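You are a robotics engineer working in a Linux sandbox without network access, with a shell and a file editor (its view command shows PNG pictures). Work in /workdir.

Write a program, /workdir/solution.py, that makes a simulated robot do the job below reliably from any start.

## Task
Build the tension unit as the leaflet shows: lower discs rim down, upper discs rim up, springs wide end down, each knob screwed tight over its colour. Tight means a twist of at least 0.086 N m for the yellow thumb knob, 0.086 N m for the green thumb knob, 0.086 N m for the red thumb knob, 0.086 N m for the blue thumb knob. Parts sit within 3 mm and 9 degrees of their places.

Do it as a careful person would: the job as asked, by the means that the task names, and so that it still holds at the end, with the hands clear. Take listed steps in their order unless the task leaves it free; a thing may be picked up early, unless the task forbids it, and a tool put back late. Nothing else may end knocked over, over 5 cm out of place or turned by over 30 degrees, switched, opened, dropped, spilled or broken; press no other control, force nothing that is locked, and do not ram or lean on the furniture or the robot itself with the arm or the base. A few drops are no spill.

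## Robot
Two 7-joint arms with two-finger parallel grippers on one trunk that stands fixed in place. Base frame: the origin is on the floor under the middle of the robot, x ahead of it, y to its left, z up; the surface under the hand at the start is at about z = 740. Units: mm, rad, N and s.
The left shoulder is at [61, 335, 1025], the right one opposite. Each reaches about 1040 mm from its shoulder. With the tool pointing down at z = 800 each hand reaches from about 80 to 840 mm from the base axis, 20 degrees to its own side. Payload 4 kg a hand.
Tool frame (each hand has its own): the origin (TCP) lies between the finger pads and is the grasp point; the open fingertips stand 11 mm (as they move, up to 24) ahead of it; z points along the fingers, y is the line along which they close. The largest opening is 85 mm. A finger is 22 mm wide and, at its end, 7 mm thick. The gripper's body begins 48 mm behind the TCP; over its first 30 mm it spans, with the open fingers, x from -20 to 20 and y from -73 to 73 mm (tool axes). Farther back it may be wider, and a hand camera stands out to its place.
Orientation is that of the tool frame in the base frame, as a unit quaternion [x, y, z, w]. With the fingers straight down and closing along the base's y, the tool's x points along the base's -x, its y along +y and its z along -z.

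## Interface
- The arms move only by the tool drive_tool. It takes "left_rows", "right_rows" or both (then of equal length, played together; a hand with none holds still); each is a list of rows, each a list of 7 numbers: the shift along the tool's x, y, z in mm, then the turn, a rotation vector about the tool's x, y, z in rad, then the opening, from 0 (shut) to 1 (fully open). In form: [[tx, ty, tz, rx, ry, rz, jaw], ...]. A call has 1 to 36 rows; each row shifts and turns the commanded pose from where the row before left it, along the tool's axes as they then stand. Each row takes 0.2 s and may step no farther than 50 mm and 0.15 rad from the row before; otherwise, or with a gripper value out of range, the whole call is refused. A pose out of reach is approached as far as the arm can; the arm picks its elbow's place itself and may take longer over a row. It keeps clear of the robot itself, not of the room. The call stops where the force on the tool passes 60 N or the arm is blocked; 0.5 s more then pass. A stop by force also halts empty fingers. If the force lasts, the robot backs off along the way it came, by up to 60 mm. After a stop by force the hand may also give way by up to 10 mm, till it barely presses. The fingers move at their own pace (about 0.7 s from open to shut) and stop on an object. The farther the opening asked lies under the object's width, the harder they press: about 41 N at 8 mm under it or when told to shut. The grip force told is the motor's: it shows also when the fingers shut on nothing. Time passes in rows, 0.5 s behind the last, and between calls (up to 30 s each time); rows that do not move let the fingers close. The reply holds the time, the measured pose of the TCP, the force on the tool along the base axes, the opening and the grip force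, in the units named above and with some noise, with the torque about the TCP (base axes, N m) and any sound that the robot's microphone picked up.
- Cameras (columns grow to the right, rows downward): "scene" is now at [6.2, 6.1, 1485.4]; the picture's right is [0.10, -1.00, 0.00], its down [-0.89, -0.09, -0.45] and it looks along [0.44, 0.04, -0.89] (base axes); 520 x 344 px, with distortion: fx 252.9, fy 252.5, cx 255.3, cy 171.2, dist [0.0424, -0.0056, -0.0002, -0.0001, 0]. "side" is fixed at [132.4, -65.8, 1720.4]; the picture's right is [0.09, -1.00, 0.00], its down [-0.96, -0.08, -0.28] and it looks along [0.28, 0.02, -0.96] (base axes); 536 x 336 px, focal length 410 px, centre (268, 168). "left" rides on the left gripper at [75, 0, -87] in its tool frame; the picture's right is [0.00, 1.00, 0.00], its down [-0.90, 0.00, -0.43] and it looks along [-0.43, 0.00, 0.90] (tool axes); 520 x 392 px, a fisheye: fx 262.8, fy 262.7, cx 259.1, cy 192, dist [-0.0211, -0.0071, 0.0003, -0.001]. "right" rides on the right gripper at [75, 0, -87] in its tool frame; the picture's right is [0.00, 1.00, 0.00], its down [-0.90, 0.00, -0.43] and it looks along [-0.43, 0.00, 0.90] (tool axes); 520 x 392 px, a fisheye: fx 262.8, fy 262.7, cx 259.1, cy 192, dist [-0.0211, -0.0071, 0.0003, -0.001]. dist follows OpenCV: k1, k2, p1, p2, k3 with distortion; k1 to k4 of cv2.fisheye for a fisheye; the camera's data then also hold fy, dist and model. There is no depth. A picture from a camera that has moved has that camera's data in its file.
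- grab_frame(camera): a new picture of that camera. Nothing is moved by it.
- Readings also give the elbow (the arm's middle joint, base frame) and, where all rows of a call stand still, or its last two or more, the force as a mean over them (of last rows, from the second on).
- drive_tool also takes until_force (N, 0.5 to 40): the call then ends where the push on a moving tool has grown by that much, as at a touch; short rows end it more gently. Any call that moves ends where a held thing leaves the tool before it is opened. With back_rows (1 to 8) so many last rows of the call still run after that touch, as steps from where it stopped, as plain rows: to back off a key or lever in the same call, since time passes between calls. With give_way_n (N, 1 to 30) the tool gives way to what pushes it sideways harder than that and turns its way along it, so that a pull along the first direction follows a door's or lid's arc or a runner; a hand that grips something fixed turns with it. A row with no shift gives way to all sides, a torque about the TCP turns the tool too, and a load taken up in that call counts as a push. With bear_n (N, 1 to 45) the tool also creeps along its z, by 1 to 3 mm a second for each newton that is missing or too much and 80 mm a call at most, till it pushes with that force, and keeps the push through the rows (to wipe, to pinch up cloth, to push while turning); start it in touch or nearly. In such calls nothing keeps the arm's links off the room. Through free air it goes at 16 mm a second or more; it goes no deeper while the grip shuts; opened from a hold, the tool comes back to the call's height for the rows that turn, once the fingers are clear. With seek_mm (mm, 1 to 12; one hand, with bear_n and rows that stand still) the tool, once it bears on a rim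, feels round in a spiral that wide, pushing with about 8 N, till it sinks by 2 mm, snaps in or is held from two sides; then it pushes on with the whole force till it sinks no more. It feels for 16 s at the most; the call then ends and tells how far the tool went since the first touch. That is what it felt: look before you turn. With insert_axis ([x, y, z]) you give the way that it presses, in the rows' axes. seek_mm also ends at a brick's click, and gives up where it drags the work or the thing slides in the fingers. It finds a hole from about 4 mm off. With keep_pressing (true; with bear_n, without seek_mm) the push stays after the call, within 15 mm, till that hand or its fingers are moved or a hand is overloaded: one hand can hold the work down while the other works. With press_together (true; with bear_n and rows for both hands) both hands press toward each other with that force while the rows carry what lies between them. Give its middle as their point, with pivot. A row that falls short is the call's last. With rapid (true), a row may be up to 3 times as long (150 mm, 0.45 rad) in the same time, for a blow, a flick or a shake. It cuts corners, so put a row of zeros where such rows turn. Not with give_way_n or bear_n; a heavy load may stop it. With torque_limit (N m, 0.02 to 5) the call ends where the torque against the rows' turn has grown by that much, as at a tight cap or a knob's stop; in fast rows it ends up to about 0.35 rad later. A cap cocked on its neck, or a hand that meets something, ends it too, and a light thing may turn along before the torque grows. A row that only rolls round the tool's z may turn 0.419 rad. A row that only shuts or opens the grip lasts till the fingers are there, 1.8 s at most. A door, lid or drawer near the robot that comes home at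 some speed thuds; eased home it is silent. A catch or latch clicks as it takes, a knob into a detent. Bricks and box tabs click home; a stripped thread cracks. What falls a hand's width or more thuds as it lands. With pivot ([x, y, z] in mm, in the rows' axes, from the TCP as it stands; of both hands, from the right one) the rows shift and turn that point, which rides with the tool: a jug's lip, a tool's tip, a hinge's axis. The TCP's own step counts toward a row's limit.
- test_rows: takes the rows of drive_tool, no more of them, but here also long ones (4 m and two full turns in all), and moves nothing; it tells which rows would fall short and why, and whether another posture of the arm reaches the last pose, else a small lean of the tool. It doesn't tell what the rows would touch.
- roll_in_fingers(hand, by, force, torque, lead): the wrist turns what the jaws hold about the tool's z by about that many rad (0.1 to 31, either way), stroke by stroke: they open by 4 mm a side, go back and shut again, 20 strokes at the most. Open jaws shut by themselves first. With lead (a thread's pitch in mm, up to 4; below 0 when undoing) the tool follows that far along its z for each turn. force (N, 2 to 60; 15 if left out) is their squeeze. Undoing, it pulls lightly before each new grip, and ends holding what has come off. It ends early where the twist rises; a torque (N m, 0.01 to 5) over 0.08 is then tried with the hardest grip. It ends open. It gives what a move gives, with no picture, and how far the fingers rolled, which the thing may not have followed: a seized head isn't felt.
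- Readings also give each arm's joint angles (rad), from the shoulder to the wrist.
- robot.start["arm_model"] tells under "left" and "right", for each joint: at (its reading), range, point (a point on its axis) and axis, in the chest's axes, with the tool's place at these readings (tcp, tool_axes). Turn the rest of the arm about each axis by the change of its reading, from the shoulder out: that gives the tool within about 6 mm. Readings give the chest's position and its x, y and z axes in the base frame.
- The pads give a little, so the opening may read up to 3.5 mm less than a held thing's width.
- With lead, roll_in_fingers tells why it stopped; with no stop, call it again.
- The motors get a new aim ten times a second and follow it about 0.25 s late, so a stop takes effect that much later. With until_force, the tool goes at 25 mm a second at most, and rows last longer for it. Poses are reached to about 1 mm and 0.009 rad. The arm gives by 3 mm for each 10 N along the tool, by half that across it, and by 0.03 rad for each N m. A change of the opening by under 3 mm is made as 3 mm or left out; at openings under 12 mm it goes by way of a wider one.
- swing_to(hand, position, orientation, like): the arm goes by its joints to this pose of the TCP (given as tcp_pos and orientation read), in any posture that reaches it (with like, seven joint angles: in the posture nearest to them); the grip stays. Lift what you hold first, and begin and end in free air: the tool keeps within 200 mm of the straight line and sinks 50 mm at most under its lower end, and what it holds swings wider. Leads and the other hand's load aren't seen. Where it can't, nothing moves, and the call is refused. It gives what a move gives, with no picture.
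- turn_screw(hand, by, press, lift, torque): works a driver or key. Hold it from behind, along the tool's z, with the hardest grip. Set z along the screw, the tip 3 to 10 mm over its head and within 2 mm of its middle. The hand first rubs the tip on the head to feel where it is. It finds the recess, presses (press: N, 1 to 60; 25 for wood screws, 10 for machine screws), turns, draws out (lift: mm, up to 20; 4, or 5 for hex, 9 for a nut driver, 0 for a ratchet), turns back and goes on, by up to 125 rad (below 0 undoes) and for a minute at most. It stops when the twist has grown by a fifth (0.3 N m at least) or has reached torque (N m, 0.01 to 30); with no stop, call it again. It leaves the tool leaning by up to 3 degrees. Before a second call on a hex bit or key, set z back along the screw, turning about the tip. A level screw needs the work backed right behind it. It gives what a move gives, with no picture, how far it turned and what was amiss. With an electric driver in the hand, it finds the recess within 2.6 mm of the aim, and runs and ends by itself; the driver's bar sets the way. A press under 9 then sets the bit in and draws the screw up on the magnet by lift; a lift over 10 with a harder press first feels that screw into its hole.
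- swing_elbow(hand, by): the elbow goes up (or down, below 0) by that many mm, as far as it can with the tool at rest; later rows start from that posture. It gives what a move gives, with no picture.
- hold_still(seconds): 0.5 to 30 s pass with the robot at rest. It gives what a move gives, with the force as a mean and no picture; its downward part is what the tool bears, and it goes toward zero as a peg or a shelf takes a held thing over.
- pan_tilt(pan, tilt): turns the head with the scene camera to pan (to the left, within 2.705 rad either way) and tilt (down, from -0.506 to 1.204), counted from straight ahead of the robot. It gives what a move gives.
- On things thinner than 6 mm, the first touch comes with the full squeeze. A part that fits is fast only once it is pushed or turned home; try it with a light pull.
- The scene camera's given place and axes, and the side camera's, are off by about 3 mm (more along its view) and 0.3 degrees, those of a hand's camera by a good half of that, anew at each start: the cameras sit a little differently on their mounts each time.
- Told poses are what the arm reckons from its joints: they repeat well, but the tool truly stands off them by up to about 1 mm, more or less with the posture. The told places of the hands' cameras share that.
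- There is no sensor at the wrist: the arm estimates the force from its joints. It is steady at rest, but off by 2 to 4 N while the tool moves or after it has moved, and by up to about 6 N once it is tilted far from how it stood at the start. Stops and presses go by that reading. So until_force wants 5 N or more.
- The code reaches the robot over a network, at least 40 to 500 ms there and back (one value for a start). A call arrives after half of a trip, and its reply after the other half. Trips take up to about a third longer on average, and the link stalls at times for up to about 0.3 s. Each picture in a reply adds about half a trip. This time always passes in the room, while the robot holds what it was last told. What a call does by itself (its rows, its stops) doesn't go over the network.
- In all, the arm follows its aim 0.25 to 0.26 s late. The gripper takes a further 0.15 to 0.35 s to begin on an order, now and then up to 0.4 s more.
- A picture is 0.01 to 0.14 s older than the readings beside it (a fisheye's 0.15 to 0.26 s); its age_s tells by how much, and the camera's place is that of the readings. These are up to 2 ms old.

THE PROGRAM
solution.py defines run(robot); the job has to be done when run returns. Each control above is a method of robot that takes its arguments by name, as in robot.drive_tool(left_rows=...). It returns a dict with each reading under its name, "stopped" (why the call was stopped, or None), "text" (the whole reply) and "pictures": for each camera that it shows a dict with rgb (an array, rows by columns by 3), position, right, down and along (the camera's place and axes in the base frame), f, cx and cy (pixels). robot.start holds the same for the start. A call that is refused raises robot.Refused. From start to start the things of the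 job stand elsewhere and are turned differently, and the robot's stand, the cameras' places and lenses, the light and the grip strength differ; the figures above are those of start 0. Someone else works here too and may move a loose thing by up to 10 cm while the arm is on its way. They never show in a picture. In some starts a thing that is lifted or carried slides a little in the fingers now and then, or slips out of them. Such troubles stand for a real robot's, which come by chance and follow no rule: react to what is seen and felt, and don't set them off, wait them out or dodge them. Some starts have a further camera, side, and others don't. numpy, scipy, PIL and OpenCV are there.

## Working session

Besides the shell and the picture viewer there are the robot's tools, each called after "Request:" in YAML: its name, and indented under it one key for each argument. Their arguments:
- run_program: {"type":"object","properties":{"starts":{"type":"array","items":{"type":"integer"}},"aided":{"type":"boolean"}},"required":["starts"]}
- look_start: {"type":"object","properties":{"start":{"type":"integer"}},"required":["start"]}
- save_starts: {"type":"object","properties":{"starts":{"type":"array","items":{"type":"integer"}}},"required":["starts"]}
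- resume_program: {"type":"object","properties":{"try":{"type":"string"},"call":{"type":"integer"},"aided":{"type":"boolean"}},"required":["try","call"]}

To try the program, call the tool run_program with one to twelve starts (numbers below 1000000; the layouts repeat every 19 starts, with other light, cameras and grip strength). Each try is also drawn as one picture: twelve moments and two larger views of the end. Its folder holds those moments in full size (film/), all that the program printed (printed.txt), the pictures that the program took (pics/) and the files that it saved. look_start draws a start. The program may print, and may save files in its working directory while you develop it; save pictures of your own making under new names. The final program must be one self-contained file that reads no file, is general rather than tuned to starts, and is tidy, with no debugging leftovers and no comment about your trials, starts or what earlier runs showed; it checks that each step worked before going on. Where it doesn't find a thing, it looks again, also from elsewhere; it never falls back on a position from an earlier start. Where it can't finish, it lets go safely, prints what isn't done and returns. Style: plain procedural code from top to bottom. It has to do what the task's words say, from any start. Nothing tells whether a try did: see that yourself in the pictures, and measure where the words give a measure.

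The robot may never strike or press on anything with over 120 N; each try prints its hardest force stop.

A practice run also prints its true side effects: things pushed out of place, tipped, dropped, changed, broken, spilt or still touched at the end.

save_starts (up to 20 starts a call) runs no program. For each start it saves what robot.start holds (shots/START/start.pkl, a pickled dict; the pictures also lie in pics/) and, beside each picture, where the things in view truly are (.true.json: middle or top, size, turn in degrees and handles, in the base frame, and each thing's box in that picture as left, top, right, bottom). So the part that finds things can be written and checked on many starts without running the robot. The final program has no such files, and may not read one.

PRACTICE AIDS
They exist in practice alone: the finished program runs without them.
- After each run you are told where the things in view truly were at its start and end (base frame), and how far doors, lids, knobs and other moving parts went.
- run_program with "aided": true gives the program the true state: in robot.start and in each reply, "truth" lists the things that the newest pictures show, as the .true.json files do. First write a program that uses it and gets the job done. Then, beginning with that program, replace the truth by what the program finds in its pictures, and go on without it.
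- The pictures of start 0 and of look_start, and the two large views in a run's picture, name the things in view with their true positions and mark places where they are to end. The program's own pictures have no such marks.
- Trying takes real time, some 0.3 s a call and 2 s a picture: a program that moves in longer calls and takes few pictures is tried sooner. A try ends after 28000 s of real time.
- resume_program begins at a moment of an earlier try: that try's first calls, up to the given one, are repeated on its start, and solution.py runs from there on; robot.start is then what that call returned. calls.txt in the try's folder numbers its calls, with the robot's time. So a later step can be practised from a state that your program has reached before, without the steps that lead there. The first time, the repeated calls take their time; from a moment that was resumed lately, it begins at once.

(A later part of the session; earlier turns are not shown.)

View /workdir/v/a.png

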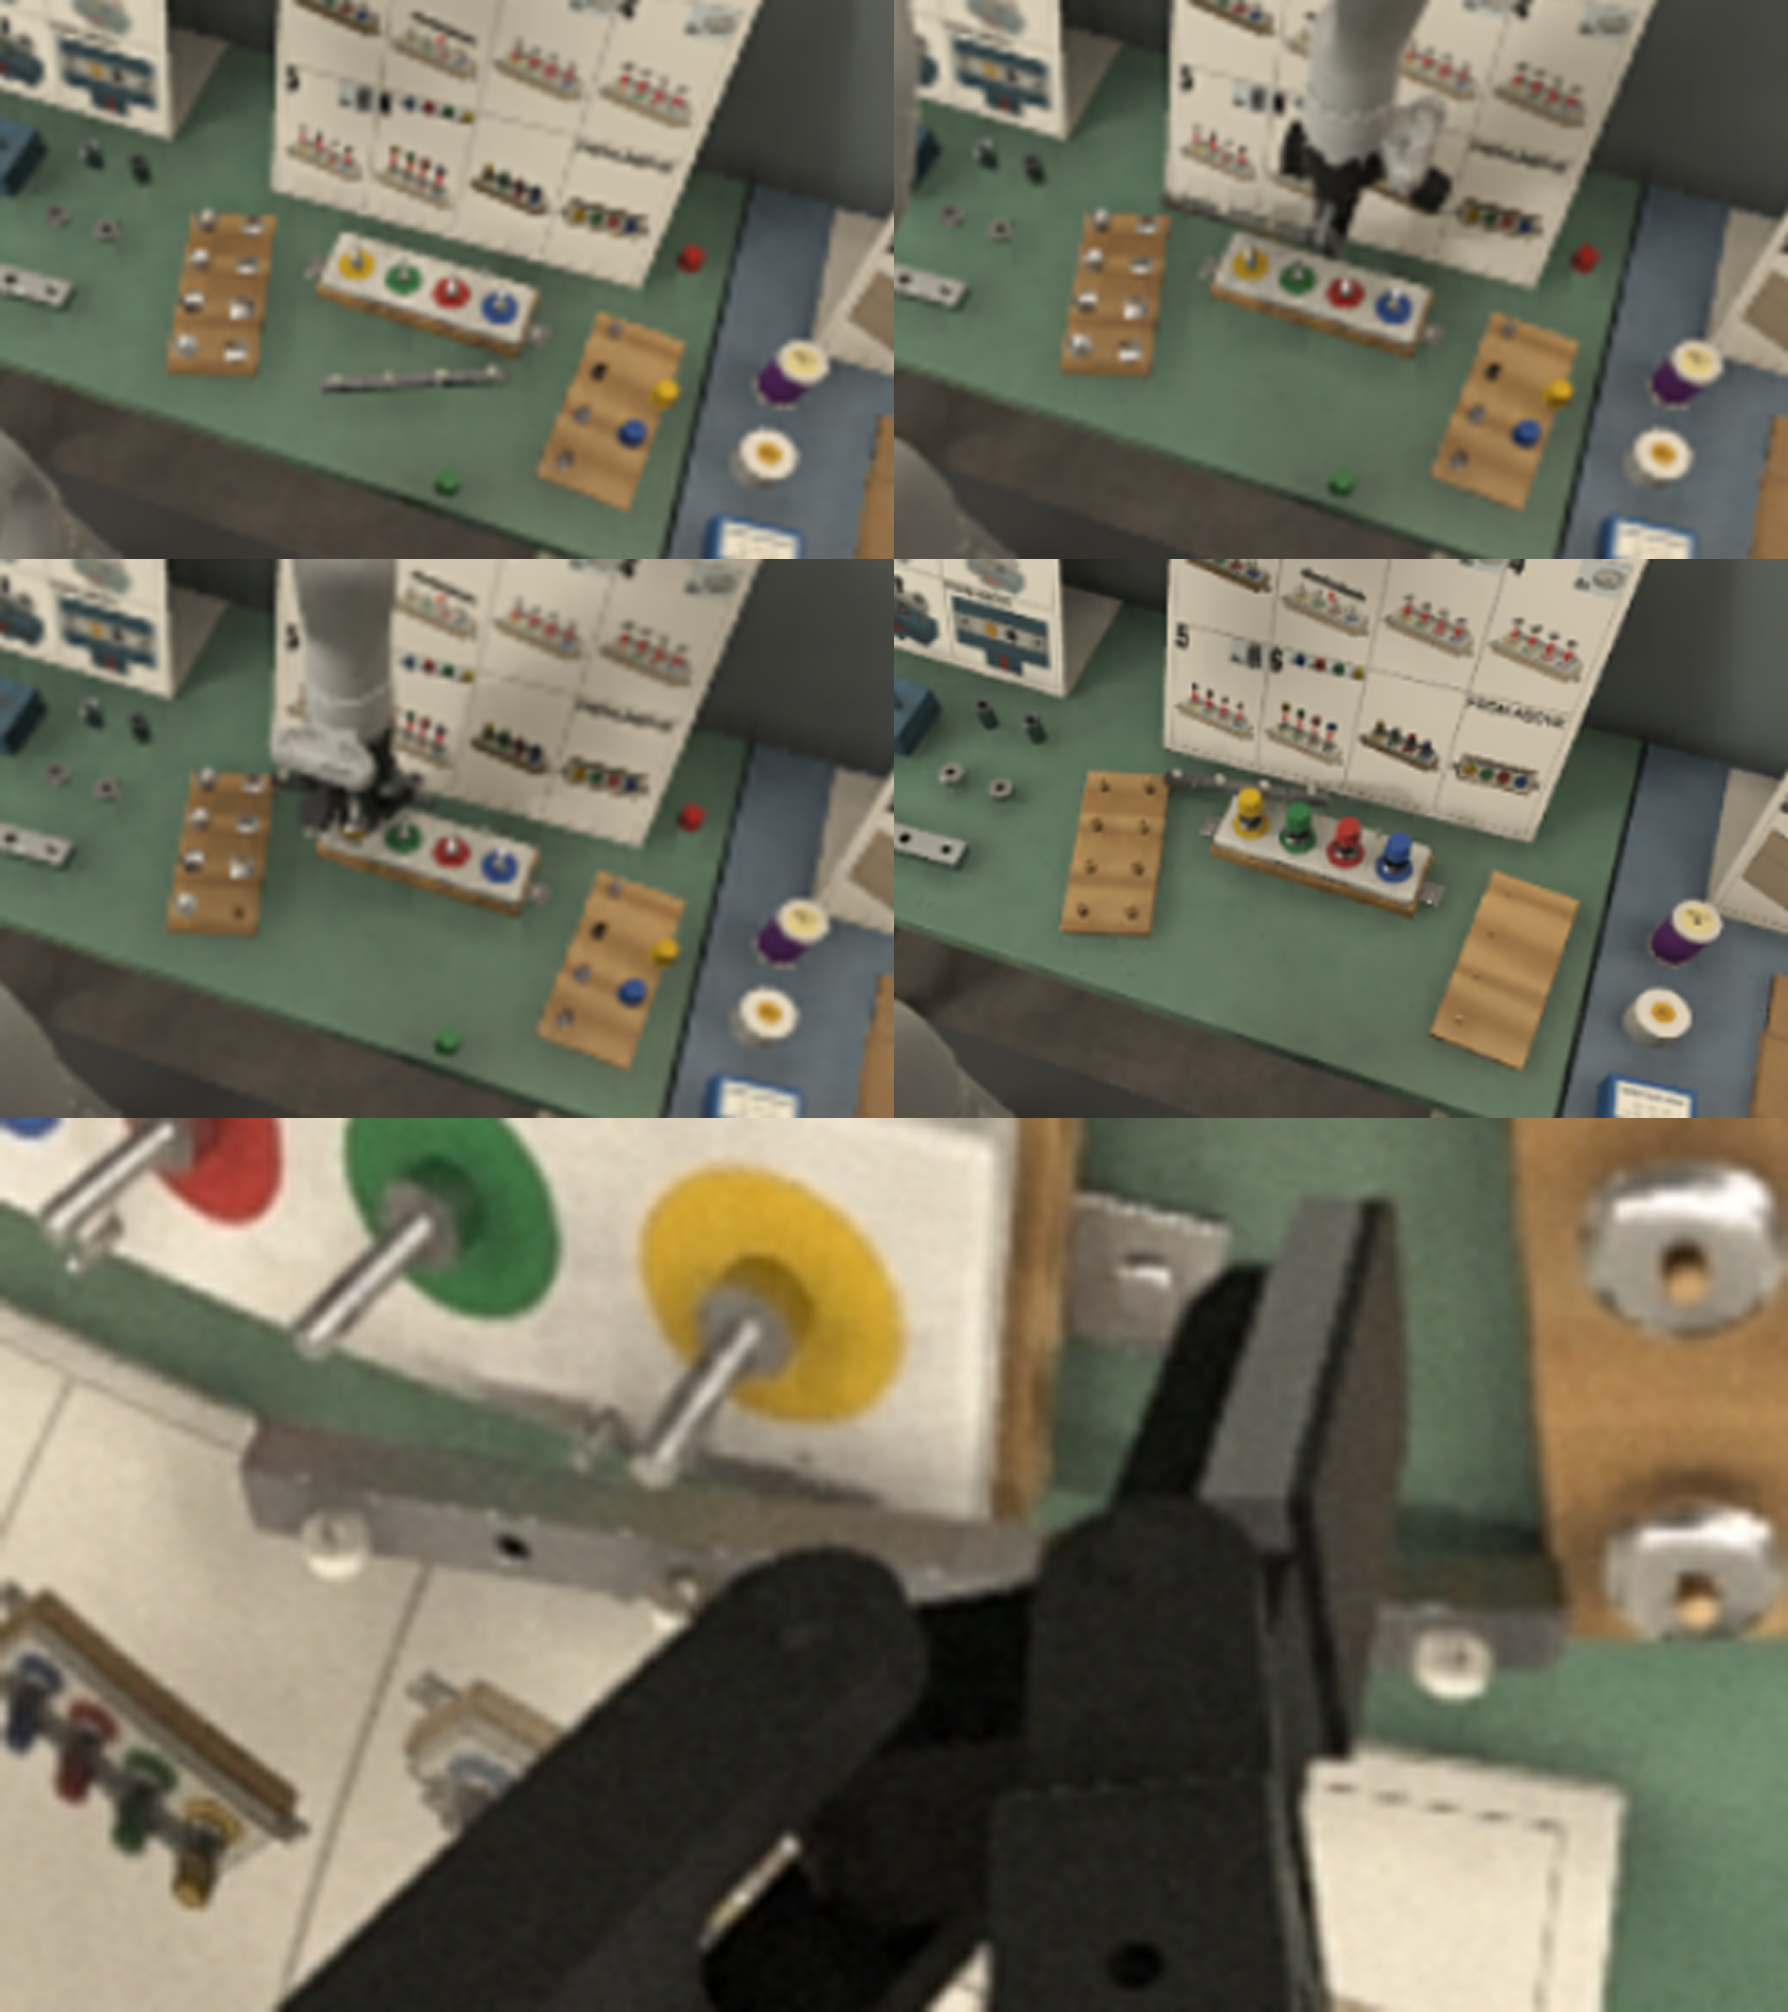

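```bash
cd /workdir; ls; wc -l src/*; cat src/a_head.py src/b_cam.py src/c_move.py src/d_base.py
```

```text
dev
ev.sh
fin.sh
lg.sh
mk.sh
pics
runs
shots
solution.py
src
start0
tr.py
v
   66 src/a_head.py
   75 src/b_cam.py
  211 src/c_move.py
   74 src/d_base.py
   51 src/e_colour.py
   70 src/f_find.py
  120 src/g_fit.py
  202 src/h_survey.py
  209 src/i_plan.py
  284 src/j_act.py
  116 src/k_main.py
 1478 total
"""Builds the thread tension unit: eyelet bar, lower discs, upper discs, springs, thumb knobs.

Lengths are in mm and angles in rad, in the robot's base frame. A hand pose is the array
(x, y, z, yaw, lean x, lean y): the downward tool is turned by yaw about the vertical, then
its fingers are swung along the level vector lean.
"""
from contextlib import suppress
from types import SimpleNamespace

import cv2
import numpy as np
from scipy.optimize import least_squares
from scipy.spatial.transform import Rotation

# The robot.
HANDS = ('left', 'right')
SIDE = {'left': 1, 'right': -1}
SHOULDER = {'left': np.array([61., 333., 1025.]), 'right': np.array([61., -333., 1025.])}
UPPER_ARM, FOREARM = 420.8, 314.3
WRIST = 309.5           # from the TCP back to the wrist's centre
REACH = 722.            # from the shoulder to the wrist's centre, with some bend left
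POSTURE = [-.85, .2, 0., 1.8, 0., 1.2, 2.3]     # the joint angles of a parked arm
TIP = 24.               # the nearly shut fingertips stand this far ahead of the TCP
FULL_OPENING = 85.
CAGE = 30.              # an opening that just goes round a disc
STEEP = .45             # a hand that leans farther needs a posture of the arm that suits it
CAMERA = np.array([75., 0., -87.])
CAMERA_AXES = np.array([[0., 1., 0.], [-.9, 0., -.43], [-.43, 0., .9]])
DOWN = np.diag([-1., 1., -1.])
UP = np.array([0., 0., 1.])

# The unit; heights are above the table.
NOMINAL_TABLE = 740.
TRAY, ON_PEG, PLATE, POST_TOP = 8., 20., 28., 64.5
POST_PITCH, RING_RADIUS, PINS_BEHIND = 52., 19.4, 29.
BAR_LENGTH, BAR_HOLE = 190., 52.
THREAD_PITCH, THREAD_TURNS = 1., 6.
HOME = 8.               # a part that sinks this near to its goal has gone over its post
TWIST = .14             # N m, with a margin over what counts as tight
TAPER = .12             # of the springs and knobs
HOVER = 90.             # at this height the gripper and its load clear everything on the table
CELL = 2.               # of the maps of the table

# Per shape: its width and height, how far past its middle the fingertips reach, and the opening
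# with which they come. A profile lists radii along the axis, from the wide end to the narrow one.
SHAPES = {
    'bar': SimpleNamespace(width=12., height=10., depth=3., jaw=26.),
    'disc': SimpleNamespace(width=24.6, height=5., depth=6., jaw=36., profile=((12.3, -1), (12.3, 1))),
    'spring': SimpleNamespace(width=15., height=18., depth=7., jaw=27., profile=((7., -8.7), (5., 8.7))),
    'knob': SimpleNamespace(width=25., height=18., depth=6.5, jaw=38., profile=((12.75, -9), (10.5, 9)))}
KNOBS = ('yellow', 'green', 'red', 'blue')
SHAPES.update({colour: SHAPES['knob'] for colour in KNOBS})
HUES = {'table': (-.155, -.1), 'bench': (-.11, .14), 'wood': (.21, -.34), 'metal': (.02, 0.),
        'yellow': (.08, -.74), 'green': (-.46, -.34), 'red': (.7, -.06), 'blue': (-.25, .42)}

# Where the hands take pictures: (ahead of the base, toward their own side, height, roll, pitch).
CLOSE_STATIONS = [(-5, -15, 115, 2.2, 0), (0, 45, 150, 1., 0), (-15, 0, 115, .2, .35)]
PLATE_STATIONS = [(50, 75, 135, .3, 0), (20, 0, 135, .3, 0), (50, -75, 135, .5, 0)]
WIDE_STATIONS = {'left': [(0, 40, 240, .2, 0), (-20, 200, 240, .2, 0), (-110, 280, 240, .2, 0), (-110, 60, 240, .2, 0)],
                 'right': [(-100, 60, 240, .2, 0), (5, 240, 240, .2, 0), (-90, 220, 240, .2, 0)]}


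class Failed(Exception):
    """A step did not work."""


# ---------------------------------------------------------------- cameras

def make_view(picture, mount=np.zeros(6)):
    """A picture with its camera; mount corrects the told place by a shift and a turn."""
    u, _, vt = np.linalg.svd(np.array([picture['right'], picture['down'], picture['along']], float))
    axes = u @ vt
    return SimpleNamespace(
        rgb=np.asarray(picture['rgb'], np.float32),
        origin=np.array(picture['position'], float) + mount[:3] @ axes,
        axes=Rotation.from_rotvec(mount[3:]).as_matrix() @ axes,
        focal=np.array([picture['f'], picture.get('fy', picture['f'])]),
        centre=np.array([picture['cx'], picture['cy']]),
        dist=np.array(picture.get('dist', np.zeros(5)), float),
        fisheye=picture.get('model') == 'fisheye')


def project(view, points):
    """The pixels at which points appear."""
    q = (np.asarray(points, float) - view.origin) @ view.axes.T
    radius = np.hypot(q[..., 0], q[..., 1]) + 1e-9
    angle = np.minimum(np.arctan2(radius, q[..., 2]), 1.45)
    r = angle if view.fisheye else np.tan(np.minimum(angle, 1.1))
    k = view.dist
    bend = 1 + r ** 2 * (k[0] + r ** 2 * (k[1] + view.fisheye * r ** 2 * (k[2] + r ** 2 * k[3])))
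    return view.centre + view.focal * q[..., :2] * (r * bend / radius)[..., None]


def rays(view, pixels):
    """The directions in which a hand camera's pixels look."""
    xy = (np.asarray(pixels, float) - view.centre) / view.focal
    radius = np.hypot(xy[..., 0], xy[..., 1]) + 1e-12
    t, k = radius, view.dist
    for _ in range(6):
        t = radius / (1 + t ** 2 * (k[0] + t ** 2 * (k[1] + t ** 2 * (k[2] + t ** 2 * k[3]))))
    return np.concatenate([xy * (np.sin(t) / radius)[..., None], np.cos(t)[..., None]], -1) @ view.axes


def on_level(view, pixels, z):
    """Where the rays of pixels meet the level z."""
    d = rays(view, pixels)
    return view.origin + d * ((z - view.origin[2]) / d[..., 2])[..., None]


def sample(image, pixels):
    """An image's values at a two-dimensional array of pixels; 0 outside of it."""
    pixels = np.asarray(pixels, np.float32)
    return cv2.remap(image, pixels[..., 0], pixels[..., 1], cv2.INTER_LINEAR)


def level_grid(low, high, z, cell):
    """Points on the level z, with x along the rows and y along the columns."""
    x, y = np.meshgrid(np.arange(low[0], high[0], cell), np.arange(low[1], high[1], cell), indexing='ij')
    return np.stack([x, y, np.full_like(x, z)], -1)


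def heading(angle):
    return np.stack([np.cos(angle), np.sin(angle), np.zeros_like(angle)], -1)


def ring_kernel(inner, outer, cell):
    n = int(outer / cell) + 1
    radius = np.hypot(*np.mgrid[-n:n + 1, -n:n + 1]) * cell
    kernel = ((radius >= inner) & (radius <= outer)).astype(np.float32)
    return kernel / kernel.sum()


def morph(image, operation, radius):
    """A morphological operation with a round kernel whose radius is in pixels."""
    return cv2.morphologyEx(image, operation, np.uint8(ring_kernel(0, radius, 1) > 0))


def saturation(rgb):
    return 1 - rgb.min(-1) / (rgb.max(-1) + 1e-3)


# ---------------------------------------------------------------- arms

def swing(lean):
    return Rotation.from_rotvec([lean[1], -lean[0], 0]).as_matrix()


def tool_axes(pose):
    c, s = np.cos(pose[3]), np.sin(pose[3])
    return swing(pose[4:]) @ [[c, -s, 0], [s, c, 0], [0, 0, 1]] @ DOWN


def make_pose(point, yaw, pitch=0.):
    """A pose whose fingers are swung away from the hand camera's side by pitch."""
    return np.array([*point, yaw, pitch * np.cos(yaw), pitch * np.sin(yaw)], float)


def pitch_of(pose):
    return pose[4:] @ heading(pose[3])[:2]


def shifted(pose, by):
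    return pose + [*by, 0, 0, 0]


def at_height(pose, z):
    return shifted(pose, (z - pose[2]) * UP)


def azimuth(hand, point):
    return np.arctan2(point[1] - SHOULDER[hand][1], point[0] - SHOULDER[hand][0])


def wrist_yaw(hand, point, roll):
    """The yaw with the wrist rolled that far (0 to 2 pi) from the end of its range."""
    return azimuth(hand, point) + SIDE[hand] * roll


def stretch(hand, pose):
    """How far the wrist's centre is from the shoulder."""
    return np.linalg.norm(pose[:3] - WRIST * tool_axes(pose)[:, 2] - SHOULDER[hand])


def within_reach(hand, pose):
    """The pose, leant outward until the arm reaches it; past a modest lean it is drawn in."""
    outward = heading(azimuth(hand, pose))
    while stretch(hand, pose) > REACH:
        upright = pose[4:] @ outward[:2] < .3
        pose = pose + np.r_[0, 0, 0, 0, .02 * outward[:2]] if upright else shifted(pose, -5 * outward)
    return pose


def measured(job, hand):
    """The TCP's place and axes as last read."""
    return (np.array(job.reading[hand + '_tcp_pos'], float),
            Rotation.from_quat(job.reading[hand + '_orientation']).as_matrix())


def opening(job, hand):
    return job.reading[hand + '_opening']


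def grip_force(job, hand):
    return job.reading[hand + '_grip_force']


def last_joint(job, hand):
    """The wrist's roll, counted clockwise from above."""
    return SIDE[hand] * job.reading[hand + '_joint angles'][6]


def assume_commanded(job, hand, place, axes):
    """Notes the pose from which a hand's next rows start."""
    arm = job.arms[hand]
    arm.place, arm.axes = place, axes
    fingers = axes[:, 2]
    lean = fingers[:2] / np.sinc(np.arccos(np.clip(-fingers[2], -1, 1)) / np.pi)
    across = swing(lean).T @ axes[:, 1]
    rough = wrist_yaw(hand, place, 2.8) - last_joint(job, hand)
    yaw = rough + (np.arctan2(-across[0], across[1]) - rough + np.pi) % (2 * np.pi) - np.pi
    arm.pose = np.r_[place, yaw, lean]


def drive(job, hand, rows, **options):
    """Plays rows of six numbers with the present jaw; returns why they stopped, if they did."""
    arm = job.arms[hand]
    place, axes = arm.place, arm.axes
    rows = [[float(v) for v in row] + [arm.jaw / FULL_OPENING] for row in rows]
    for first in range(0, len(rows), 36):
        job.reading = job.robot.drive_tool(**{hand + '_rows': rows[first:first + 36]}, **options)
        if job.reading['stopped'] or 'bear_n' in options:
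            assume_commanded(job, hand, *measured(job, hand))
            return job.reading['stopped']
    for row in rows:
        place, axes = place + axes @ row[:3], axes @ Rotation.from_rotvec(row[3:6]).as_matrix()
    assume_commanded(job, hand, place, axes)
    return None


def rows_through(arm, poses, step, turn):
    """Rows along straight lines through poses, with a still row at each corner."""
    rows, place, axes = [], arm.place, arm.axes
    for start, goal in zip([arm.pose, *poses], poses):
        change = goal - start
        count = int(np.ceil(max(np.linalg.norm(change[:3]) / step, np.linalg.norm(change[3:]) / turn)))
        if count or goal is poses[-1]:
            for pose in np.linspace(start, goal, max(count, 1) + 1)[1:]:
                turned = tool_axes(pose)
                rows.append([*(pose[:3] - place) @ axes, *Rotation.from_matrix(axes.T @ turned).as_rotvec()])
                place, axes = pose[:3], turned
            rows.append([0] * 6)
    return rows[:-1]


def move(job, hand, *poses, jaw=None, step=45., rest=0, **options):
    """Moves through poses; returns whether the last one was reached."""
    arm = job.arms[hand]
    if jaw is not None:
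        arm.jaw = jaw
    if drive(job, hand, rows_through(arm, poses, step, .125) + [[0] * 6] * rest, **options):
        return False
    place, axes = measured(job, hand)
    slack, turn = place - arm.place, Rotation.from_matrix(axes @ arm.axes.T).as_rotvec()
    reached = np.linalg.norm(slack) < 4 and np.linalg.norm(turn) < .04
    if np.linalg.norm(job.reading[hand + '_wrist_force']) < 7:
        trust = .35 if reached else 1.
        axes = Rotation.from_rotvec(trust * turn).as_matrix() @ arm.axes
        assume_commanded(job, hand, arm.place + trust * slack, axes)
    if reached:
        arm.pose = poses[-1]
    return reached


def set_jaw(job, hand, width):
    arm = job.arms[hand]
    arm.jaw, pose = width, arm.pose
    drive(job, hand, [[0] * 6])
    arm.pose = pose


def gripper_points(width):
    """Points on the outside of the fingers, the body, the wrist and the camera, in the tool's frame."""
    half = width / 2
    slices = ((11, half + 1, TIP), (11, half + 7, TIP), (11, half + 10, 5), (13, half + 22, -15),
              (18, half + 36, -32), (20, 73, -48), (36, 55, -85))
    points = [(x * sx, y * sy, z) for x, y, z in slices for sx in (-1, 0, 1) for sy in (-1, 1)]
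    spokes = heading(np.arange(12) * np.pi / 6)
    points += [53 * spoke + z * UP for spoke in spokes for z in (-82, -110, -150, -200, -260, -320)]
    points += [CAMERA + [x, y, z] for x, z in ((-18, 8), (20, 8), (30, -25)) for y in (-25, 25)]
    return np.array(points)


def lowest(pose):
    """The level of the gripper's lowest point."""
    return pose[2] + (gripper_points(40) @ tool_axes(pose)[2]).min()


def over(job, pose):
    """The pose, raised if need be so that the gripper clears everything on the table."""
    return shifted(pose, max(job.table + HOVER - lowest(pose), 0) * UP)


def way_to(job, hand, goal):
    """Poses that lead over everything to above a goal, and round the leaflets behind the base."""
    start, goal = over(job, job.arms[hand].pose), over(job, goal)
    way = [start, goal]
    if np.linalg.norm(goal[:2] - start[:2]) > 80 or abs(goal[3] - start[3]) > .5:
        way[1:1] = [shifted(pose, [min(job.base[0] + 5 - pose[0], 0), 0, 0]) for pose in way]
    if np.linalg.norm(start[4:]) + np.linalg.norm(goal[4:]) > .5:
        way.insert(len(way) // 2, over(job, (way[len(way) // 2 - 1] + way[len(way) // 2]) / 2))
    return [within_reach(hand, pose) for pose in way]


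def travel(job, hand, goal, **options):
    return move(job, hand, *way_to(job, hand, goal), **options)


def contorted(job, hand):
    """Whether the shoulder or the wrist is bent the other way than usual, which costs the arm much of its reach."""
    joints = job.reading[hand + '_joint angles']
    return min(joints[1], joints[5]) < 0


def park(job, hand):
    """Lifts a hand and takes it to its own side, out of the other one's way, with the arm in its usual posture."""
    place = np.array([290., SIDE[hand] * 590., job.table + 270])
    pose = make_pose(place, wrist_yaw(hand, place, .6))
    if np.linalg.norm(job.arms[hand].pose[:3] - place) > 20:
        travel(job, hand, pose)
    if contorted(job, hand):
        with suppress(job.robot.Refused):
            job.reading = job.robot.swing_to(hand=hand, position=place.tolist(), like=POSTURE,
                                             orientation=Rotation.from_matrix(tool_axes(pose)).as_quat().tolist())
            assume_commanded(job, hand, *measured(job, hand))


def other_hand(hand):
    return HANDS[1 - HANDS.index(hand)]


def change_to(job, hand):
    """Makes a hand the working one."""
    job.hand = hand
    park(job, other_hand(hand))
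    if contorted(job, hand):
        park(job, hand)


def take_picture(job, hand):
    return job.robot.grab_frame(camera=hand)['pictures'][hand]


# ---------------------------------------------------------------- the base

def post_places(base):
    """The four rings' centres from the base's (x, y, z, yaw), leftmost first."""
    return base[:3] + np.outer([1.5, .5, -.5, -1.5], POST_PITCH * heading(base[3] + np.pi / 2))


def spot_base(view):
    """The best match of four coloured rings in a row on white: its score and (x, y, z, yaw)."""
    cell = 2.
    grid = level_grid((250, -350), (860, 560), NOMINAL_TABLE + PLATE, cell)
    brightness = view.rgb.min(-1)
    low, high = np.percentile(brightness, [88, 97])
    white = np.median(view.rgb[(brightness >= low) & (brightness <= high)], 0)
    top = sample(view.rgb, project(view, grid)) / white
    colourful = saturation(top) * (top.max(-1) > .2)
    pale = np.minimum(top.min(-1), .8) * (colourful < .25)
    ring = (cv2.filter2D(np.minimum(colourful, .6), -1, ring_kernel(9, 17, cell))
            + cv2.filter2D(pale, -1, ring_kernel(22, 29, cell)))
    best = 0, None
    for yaw in np.radians(np.arange(-40, 41, 2)):
        row = np.min([cv2.warpAffine(ring, np.float32([[1, 0, -dy], [0, 1, -dx]]), ring.shape[::-1])
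                      for dx, dy, _ in post_places(np.array([0, 0, 0, yaw])) / cell], 0)
        if row.max() > best[0]:
            best = row.max(), np.r_[grid[np.unravel_index(row.argmax(), row.shape)], yaw]
    return best


def ring_edges(view, base, span):
    """Pixels on the rings' outlines, found within span of where base puts them, and their rings."""
    spokes = heading(np.linspace(0, 2 * np.pi, 60, endpoint=False))
    radii = RING_RADIUS + np.arange(-span, span + .1, .2)
    pixels, rings = [], []
    for index, centre in enumerate(post_places(base)):
        rgb = sample(view.rgb, project(view, centre + spokes[:, None] * radii[:, None]))
        inner, outer = rgb[:, :4].mean(1), rgb[:, -4:].mean(1)
        clean = (saturation(inner) > saturation(outer) + .2) & (outer.min(1) > inner.min(1) + 40)
        paleness = rgb.min(-1)
        share = (paleness - inner.min(1)[:, None]) / (outer.min(1) - inner.min(1) + 1e-3)[:, None]
        edge = radii[-1] + .1 - .2 * np.clip(share, -.1, 1.1).sum(1)
        pixels.append(project(view, centre + spokes * edge[:, None])[clean])
        rings += [index] * clean.sum()
    return np.concatenate(pixels), np.array(rings, int)


def tempered(residuals, scale):
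    """Residuals whose squares count ever less beyond scale, so that outliers do little harm."""
    return np.sign(residuals) * scale * np.sqrt(np.log1p((residuals / scale) ** 2))


def fit_base(pictures, base):
    """The base's pose and the camera's mounting error that explain the rings in all pictures."""
    x = np.r_[base, np.zeros(7)]
    for span in (7, 4, 3, 3):
        edges = [ring_edges(make_view(picture, x[4:10]), x[:4], span) for picture in pictures]
        if sum(len(rings) > 100 for _, rings in edges) < 3:
            raise Failed('the rings of the base are not seen')

        def gaps(x):
            return np.concatenate([
                np.linalg.norm(on_level(make_view({**picture, 'rgb': 0}, x[4:10]), pixels, x[2])
                               - post_places(x[:4])[rings], axis=1) - RING_RADIUS - x[10]
                for picture, (pixels, rings) in zip(pictures, edges)])

        def misfit(x):
            return np.r_[tempered(gaps(x), span / 6) / 2.2, x[4:7] / [1.5, 1.5, 3.5], x[7:10] / .0035,
                         tempered(x[2] - NOMINAL_TABLE - PLATE, 1.) / .7]

        x = least_squares(misfit, x, x_scale=[1, 1, 1, .01, 1, 1, 1, .01, .01, .01, 1]).x
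    if np.median(abs(gaps(x))) > .6:
        raise Failed('the rings of the base do not fit')
    return x[:4], x[4:10]
```

```bash
cd /workdir; cat src/j_act.py
```

```text
# ---------------------------------------------------------------- handling parts

def inspect(job, hand, part, pose):
    """Looks at a part from two places, others if that failed before, and measures it; returns whether it is there."""
    shape, heights, failures = SHAPES[part.kind], obstacles(job), count_near(job.vacant + job.doubts, part)
    hover = shifted(over(job, pose), 12 * min(failures, 1) * heading(2.4 * failures))
    forward, sideways = heading(hover[3]), heading(hover[3] + np.pi / 2)
    asides = [shifted(hover, by) for by in (65 * forward, 60 * sideways, -60 * sideways)]
    costs = [crowding(job, heights, shifted(pose, -30 * UP), shape.jaw) + max(stretch(hand, pose) - REACH, 0)
             + max(pose[0] - job.base[0] - 20, 0) / 5 + (index - failures) % 3 * 3 for index, pose in enumerate(asides)]
    views = []
    for pose in (asides[np.argmin(costs)], hover):
        travel(job, hand, pose, jaw=shape.jaw, rest=1)
        views.append(look(job, hand))
        found = spot(job, views[-1:], part.kind, part.place[:2] - 140, part.place[:2] + 140)
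        nearest = min(found, key=lambda other: apart(part, other), default=None)
        print('   near', None if nearest is None else (nearest.place - part.place, round(float(nearest.score), 2)))  #dev
        if nearest is None or apart(part, nearest) > 15:
            forget(job, part)
            job.vacant.append(part.place)
            note(job, views[-1], part.kind, found)
            return False
    part.place, part.wood, part.score = nearest.place, nearest.wood, max(part.score, nearest.score)
    map_floor(job, views, part.place, 120)
    if part.kind == 'bar':
        part.yaw = nearest.yaw
    sound = measure_bar(views, part) if part.kind == 'bar' else measure_round(views, part, job.table)
    if not sound:
        job.doubts.append(part.place)
    return sound


def laden(job, hand):
    return grip_force(job, hand) > 1 and opening(job, hand) > 7.5


def holds(job, hand, kind):
    return laden(job, hand) and abs(opening(job, hand) - SHAPES[kind].width + 1) < 4.5


def lower_gently(job, hand, goal, force):
    """Lowers the hand until it is at the goal or touches something; returns how far it stays above."""
    for _ in range(3):
        before = job.arms[hand].pose[2]
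        if move(job, hand, goal, step=5, until_force=force) or before - job.arms[hand].pose[2] < 2.5:
            break
    return measured(job, hand)[0][2] - goal[2]


def pinch_lightly(job, hand, pose):
    """Feels for the opening that just holds a disc on a flat top, where a full squeeze could shoot it away."""
    if lower_gently(job, hand, shifted(pose, -6 * UP), 6) > 8:
        return False
    touch, width = at_height(pose, job.arms[hand].pose[2]), SHAPES['disc'].width
    jaw = width - .8
    for _ in range(6):
        move(job, hand, touch, jaw=CAGE, rest=3)
        move(job, hand, shifted(touch, -2.5 * UP))
        move(job, hand, shifted(touch, -2.5 * UP), jaw=jaw, rest=4)
        if grip_force(job, hand) > 14:
            jaw += .3
        else:
            move(job, hand, shifted(touch, 2 * UP), step=2, rest=2)
            if grip_force(job, hand) > 2:
                return True
            jaw -= .4
        if jaw < width - 1.9:
            break
    return False


def pick_up(job, hand, part, plan):
    """Takes a part; returns whether the fingers hold it."""
    near = shifted(plan.pose, max(job.table + 32 - lowest(plan.pose), part.place[2] + 16 - lowest(plan.pose)) * UP)
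    if not move(job, hand, *way_to(job, hand, plan.pose), near, jaw=plan.jaw):
        return False
    if on_rim(job, part):
        return pinch_lightly(job, hand, plan.pose)
    if not move(job, hand, plan.pose, step=5, until_force=12):
        short = job.arms[hand].pose[2] - plan.pose[2]
        if short > 3:
            return False
        move(job, hand, shifted(plan.pose, (short + 1) * UP))
    plan.offset = (part.place - job.arms[hand].pose[:3]) @ tool_axes(plan.pose)
    set_jaw(job, hand, 0)
    return holds(job, hand, part.kind) if plan.direct else laden(job, hand)


def carry(job, hand, *poses):
    """Moves a held part through poses, slowly if the grip is a light one."""
    return move(job, hand, *poses, step=15. if job.arms[hand].jaw else 45.)


def let_go(job, hand, kind):
    set_jaw(job, hand, SHAPES[kind].width + 8)


def set_down(job, hand, part, step, plan):
    """Puts a held part on a bare spot, from where it is taken anew."""
    change_to(job, hand)
    goal, place = plan_set_down(job, hand, part.kind, step, plan)
    carry(job, hand, *way_with_load(job, hand, part.kind, goal), shifted(goal, 20 * UP))
    if laden(job, hand):
        lower_gently(job, hand, shifted(goal, -2 * UP), 8)
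    set_jaw(job, hand, max(opening(job, hand), SHAPES[part.kind].width) + 14)
    part.place, part.axis, part.yaw, part.wood = place + 8 * UP, None, np.pi / 2, 0
    job.relief[np.linalg.norm(job.grid - place, axis=-1) < 15] = 25


def feel_for_hole(job, hand):
    """Lets the robot feel round until the held part sinks onto the post, then sets the tool straight again."""
    pose = job.arms[hand].pose
    drive(job, hand, [[0] * 6] * 2, bear_n=8, seek_mm=5, insert_axis=[float(v) for v in -tool_axes(pose)[2]])
    move(job, hand, np.r_[job.arms[hand].pose[:3], pose[3:]])


def thread_on(job, hand, step, goal):
    """Lowers a held bar, disc or spring over its pins or post; returns whether it went down."""
    if lower_gently(job, hand, goal, 8) < HOME:
        return True
    if step.kind == 'bar':
        for along in (2, -2, 4, -4, 6, -6):
            aim = shifted(goal, along * heading(goal[3]))
            move(job, hand, shifted(job.arms[hand].pose, 4 * UP), at_height(aim, job.arms[hand].pose[2] + 4))
            if not holds(job, hand, 'bar'):
                return False
            if lower_gently(job, hand, aim, 8) < HOME:
                return True
        return False
    feel_for_hole(job, hand)
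    return job.arms[hand].pose[2] - goal[2] < HOME


def roll_to(job, hand, joint, lead=0., **options):
    """Rolls the wrist to that angle, following a thread's lead."""
    count = int(abs(joint - last_joint(job, hand)) / .41) + 1
    angle = (joint - last_joint(job, hand)) / count
    drive(job, hand, [[0, 0, lead * angle / (2 * np.pi), 0, 0, angle]] * count, **options)


def start_thread(job, hand, goal):
    """Turns a held knob onto its post; returns whether a light pull shows that the thread has caught."""
    arm = job.arms[hand]
    for attempt in range(3):
        move(job, hand, np.r_[goal[:2], goal[2] + 5, arm.pose[3], goal[4:]])
        roll_to(job, hand, -2.4)
        lower_gently(job, hand, shifted(arm.pose, -13 * UP), 8)
        if attempt or arm.pose[2] > goal[2] + 2:
            feel_for_hole(job, hand)
        drive(job, hand, [[0, 0, 1.5, 0, 0, 0]])
        roll_to(job, hand, 2.4, THREAD_PITCH, torque_limit=.4)
        seated, level = arm.pose, measured(job, hand)[0][2]
        drive(job, hand, [[*(2 * UP @ arm.axes), 0, 0, 0]] * 3)
        if not holds(job, hand, 'knob'):
            return False
        if measured(job, hand)[0][2] - level < 2:
            move(job, hand, at_height(seated, level))
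            return True
    return False


def screw_on(job, hand, goal):
    """Starts a held knob and turns it until the twist has twice risen to the tight one; returns whether it started."""
    if not start_thread(job, hand, goal):
        return False
    level, turns, stops = measured(job, hand)[0][2], 0, 0
    let_go(job, hand, 'knob')
    if job.hook(job, hand, 'screw'): return True  #dev
    while turns < 2 * THREAD_TURNS and stops < 2:
        roll_to(job, hand, 0)
        height = level - THREAD_PITCH * min(turns, THREAD_TURNS)
        move(job, hand, np.r_[goal[:2], height, job.arms[hand].pose[3], goal[4:]])
        job.reading = job.robot.roll_in_fingers(hand=hand, by=4 * np.pi, lead=THREAD_PITCH, torque=TWIST)
        assume_commanded(job, hand, *measured(job, hand))
        rolled = float(job.reading['fingers rolled'])
        turns += rolled / (2 * np.pi)
        stops = 0 if not job.reading['stopped'] else stops + 1 if rolled < 1 else 1
        print('   turns', turns, stops)  #dev
    if stops < 2 or turns < THREAD_TURNS / 2:
        raise Failed('the knob does not run down its thread')
    return True


def bring_home(job, hand, step, plan):
    """Carries a held part to its seat and fits it; returns whether that worked."""
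    heights = obstacles(job, post=seat_of(job, hand, step))
    goal = delivery(job, hand, heights, step, plan.offset, plan.pitch)[1]
    if goal is None or not plan.direct:
        return False
    way = way_with_load(job, hand, step.kind, goal, 80 + PINS_BEHIND * (step.kind == 'bar'))
    if not carry(job, hand, *way, shifted(goal, step.drop * UP)) or not holds(job, hand, step.kind):
        return False
    job.hook(job, hand, 'over')  #dev
    if step.kind in KNOBS:
        return screw_on(job, hand, goal)
    if not thread_on(job, hand, step, goal) or not holds(job, hand, step.kind):
        return False
    firm = job.arms[hand].jaw == 0
    let_go(job, hand, step.kind)
    return firm or fit_in_place(job, hand, step)


# ---------------------------------------------------------------- lost parts

def drag_forward(job, hand, place):
    """With the shut fingertips on top of a part, draws it between two posts to the front of the plate."""
    base = job.arms[hand].base
    forward, along = heading(base[3]), heading(base[3] + np.pi / 2)
    aside = (place - base[:3]) @ along
    lane = POST_PITCH * np.round(aside / POST_PITCH)
    points = [place + (lane - aside + np.clip(aside - lane, -4, 4)) * along, base[:3] + lane * along - 18 * forward]
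    for yaw in (base[3] + SIDE[hand] * turn for turn in (0, np.pi)):
        for pose in usable_poses(job, hand, points[0] + (TIP + 1) * UP, yaw, 0):
            travel(job, hand, pose, jaw=0)
            lower_gently(job, hand, pose, 6)
            move(job, hand, shifted(job.arms[hand].pose, (points[1] - points[0]) * [1, 1, 0]), step=4, bear_n=6)
            return


def clear_plate(job, hand, step):
    """Works a part that lies loose on the plate toward the table; returns whether there was one."""
    place = spot_on_plate(job, hand, step.kind)
    if place is None:
        return False
    shape, heights, options = SHAPES[step.kind], obstacles(job), [(np.inf, None)]
    for yaw in (job.base[3] + np.array([-.5, .5]) * np.pi if step.kind == 'bar' else all_yaws(hand, place)):
        for along in (0, -3, 3, -6, 6, -9, 9):
            for pose in usable_poses(job, hand, place + along * heading(yaw) + (TIP - 1) * UP, yaw, 0):
                cost = sum(crowding(job, heights[[0, 0]], pose, width) for width in (shape.jaw, shape.width - 4))
                cost = cost * (step.kind != 'bar') + 2 * abs(along) + abs(pose[3] - azimuth(hand, place))
                options.append((cost + 10 * misses(job, pose), pose))
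    cost, goal = min(options, key=lambda option: option[0])
    print('   clear', goal, cost)  #dev
    if cost > 50:
        drag_forward(job, hand, place)
        return True
    travel(job, hand, goal, jaw=shape.jaw)
    if step.kind == 'disc':
        taken = pinch_lightly(job, hand, goal)
    else:
        if lower_gently(job, hand, goal, 7) > 1:
            move(job, hand, shifted(job.arms[hand].pose, 2 * UP))
        set_jaw(job, hand, 0)
        taken = laden(job, hand)
    if taken:
        part = SimpleNamespace(kind=step.kind, place=place, score=1)
        set_down(job, hand, part, step, SimpleNamespace(pitch=0, offset=(TIP - shape.height / 2) * UP, up=-UP))
        job.parts.append(part)
    else:
        job.missed.append(goal)
        set_jaw(job, hand, shape.jaw)
    return True


def fit_in_place(job, hand, step):
    """Feels whether a step's part is on its post, and screws it down if it is a knob; returns whether it is fitted."""
    shape, offset = SHAPES[step.kind], (TIP + step.feel - step.height) * UP
    goal = delivery(job, hand, obstacles(job, post=seat_of(job, hand, step)), step, offset, 0)[1]
    if goal is None:
        return False
    travel(job, hand, goal, jaw=shape.jaw)
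    if lower_gently(job, hand, goal, 7) > 2:
        return False
    set_jaw(job, hand, 0)
    fitted = (holds(job, hand, step.kind) and opening(job, hand) > shape.width - 5
              and (step.kind not in KNOBS or screw_on(job, hand, job.arms[hand].pose)))
    let_go(job, hand, step.kind)
    return fitted


def recover(job, hand, step):
    """Looks for a part that has left the fingers; returns whether it had fallen onto its post and is now fitted."""
    lost_at = job.arms[hand].pose[:3]
    ahead, toward = min(lost_at[0] - job.base[0], -40), SIDE[hand] * (lost_at[1] - job.base[1])
    search(job, hand, step.kind, [(ahead, toward + by, 200, .3, 0) for by in (40, -40)])
    over_post = step.kind != 'bar' and np.linalg.norm((lost_at - seat_of(job, hand, step))[:2]) < 30
    if over_post and fit_in_place(job, hand, step):
        return True
    for _ in range(4):
        if ahead < -130 or abs(toward) > 220 or not clear_plate(job, hand, step):
            break
    return False
```

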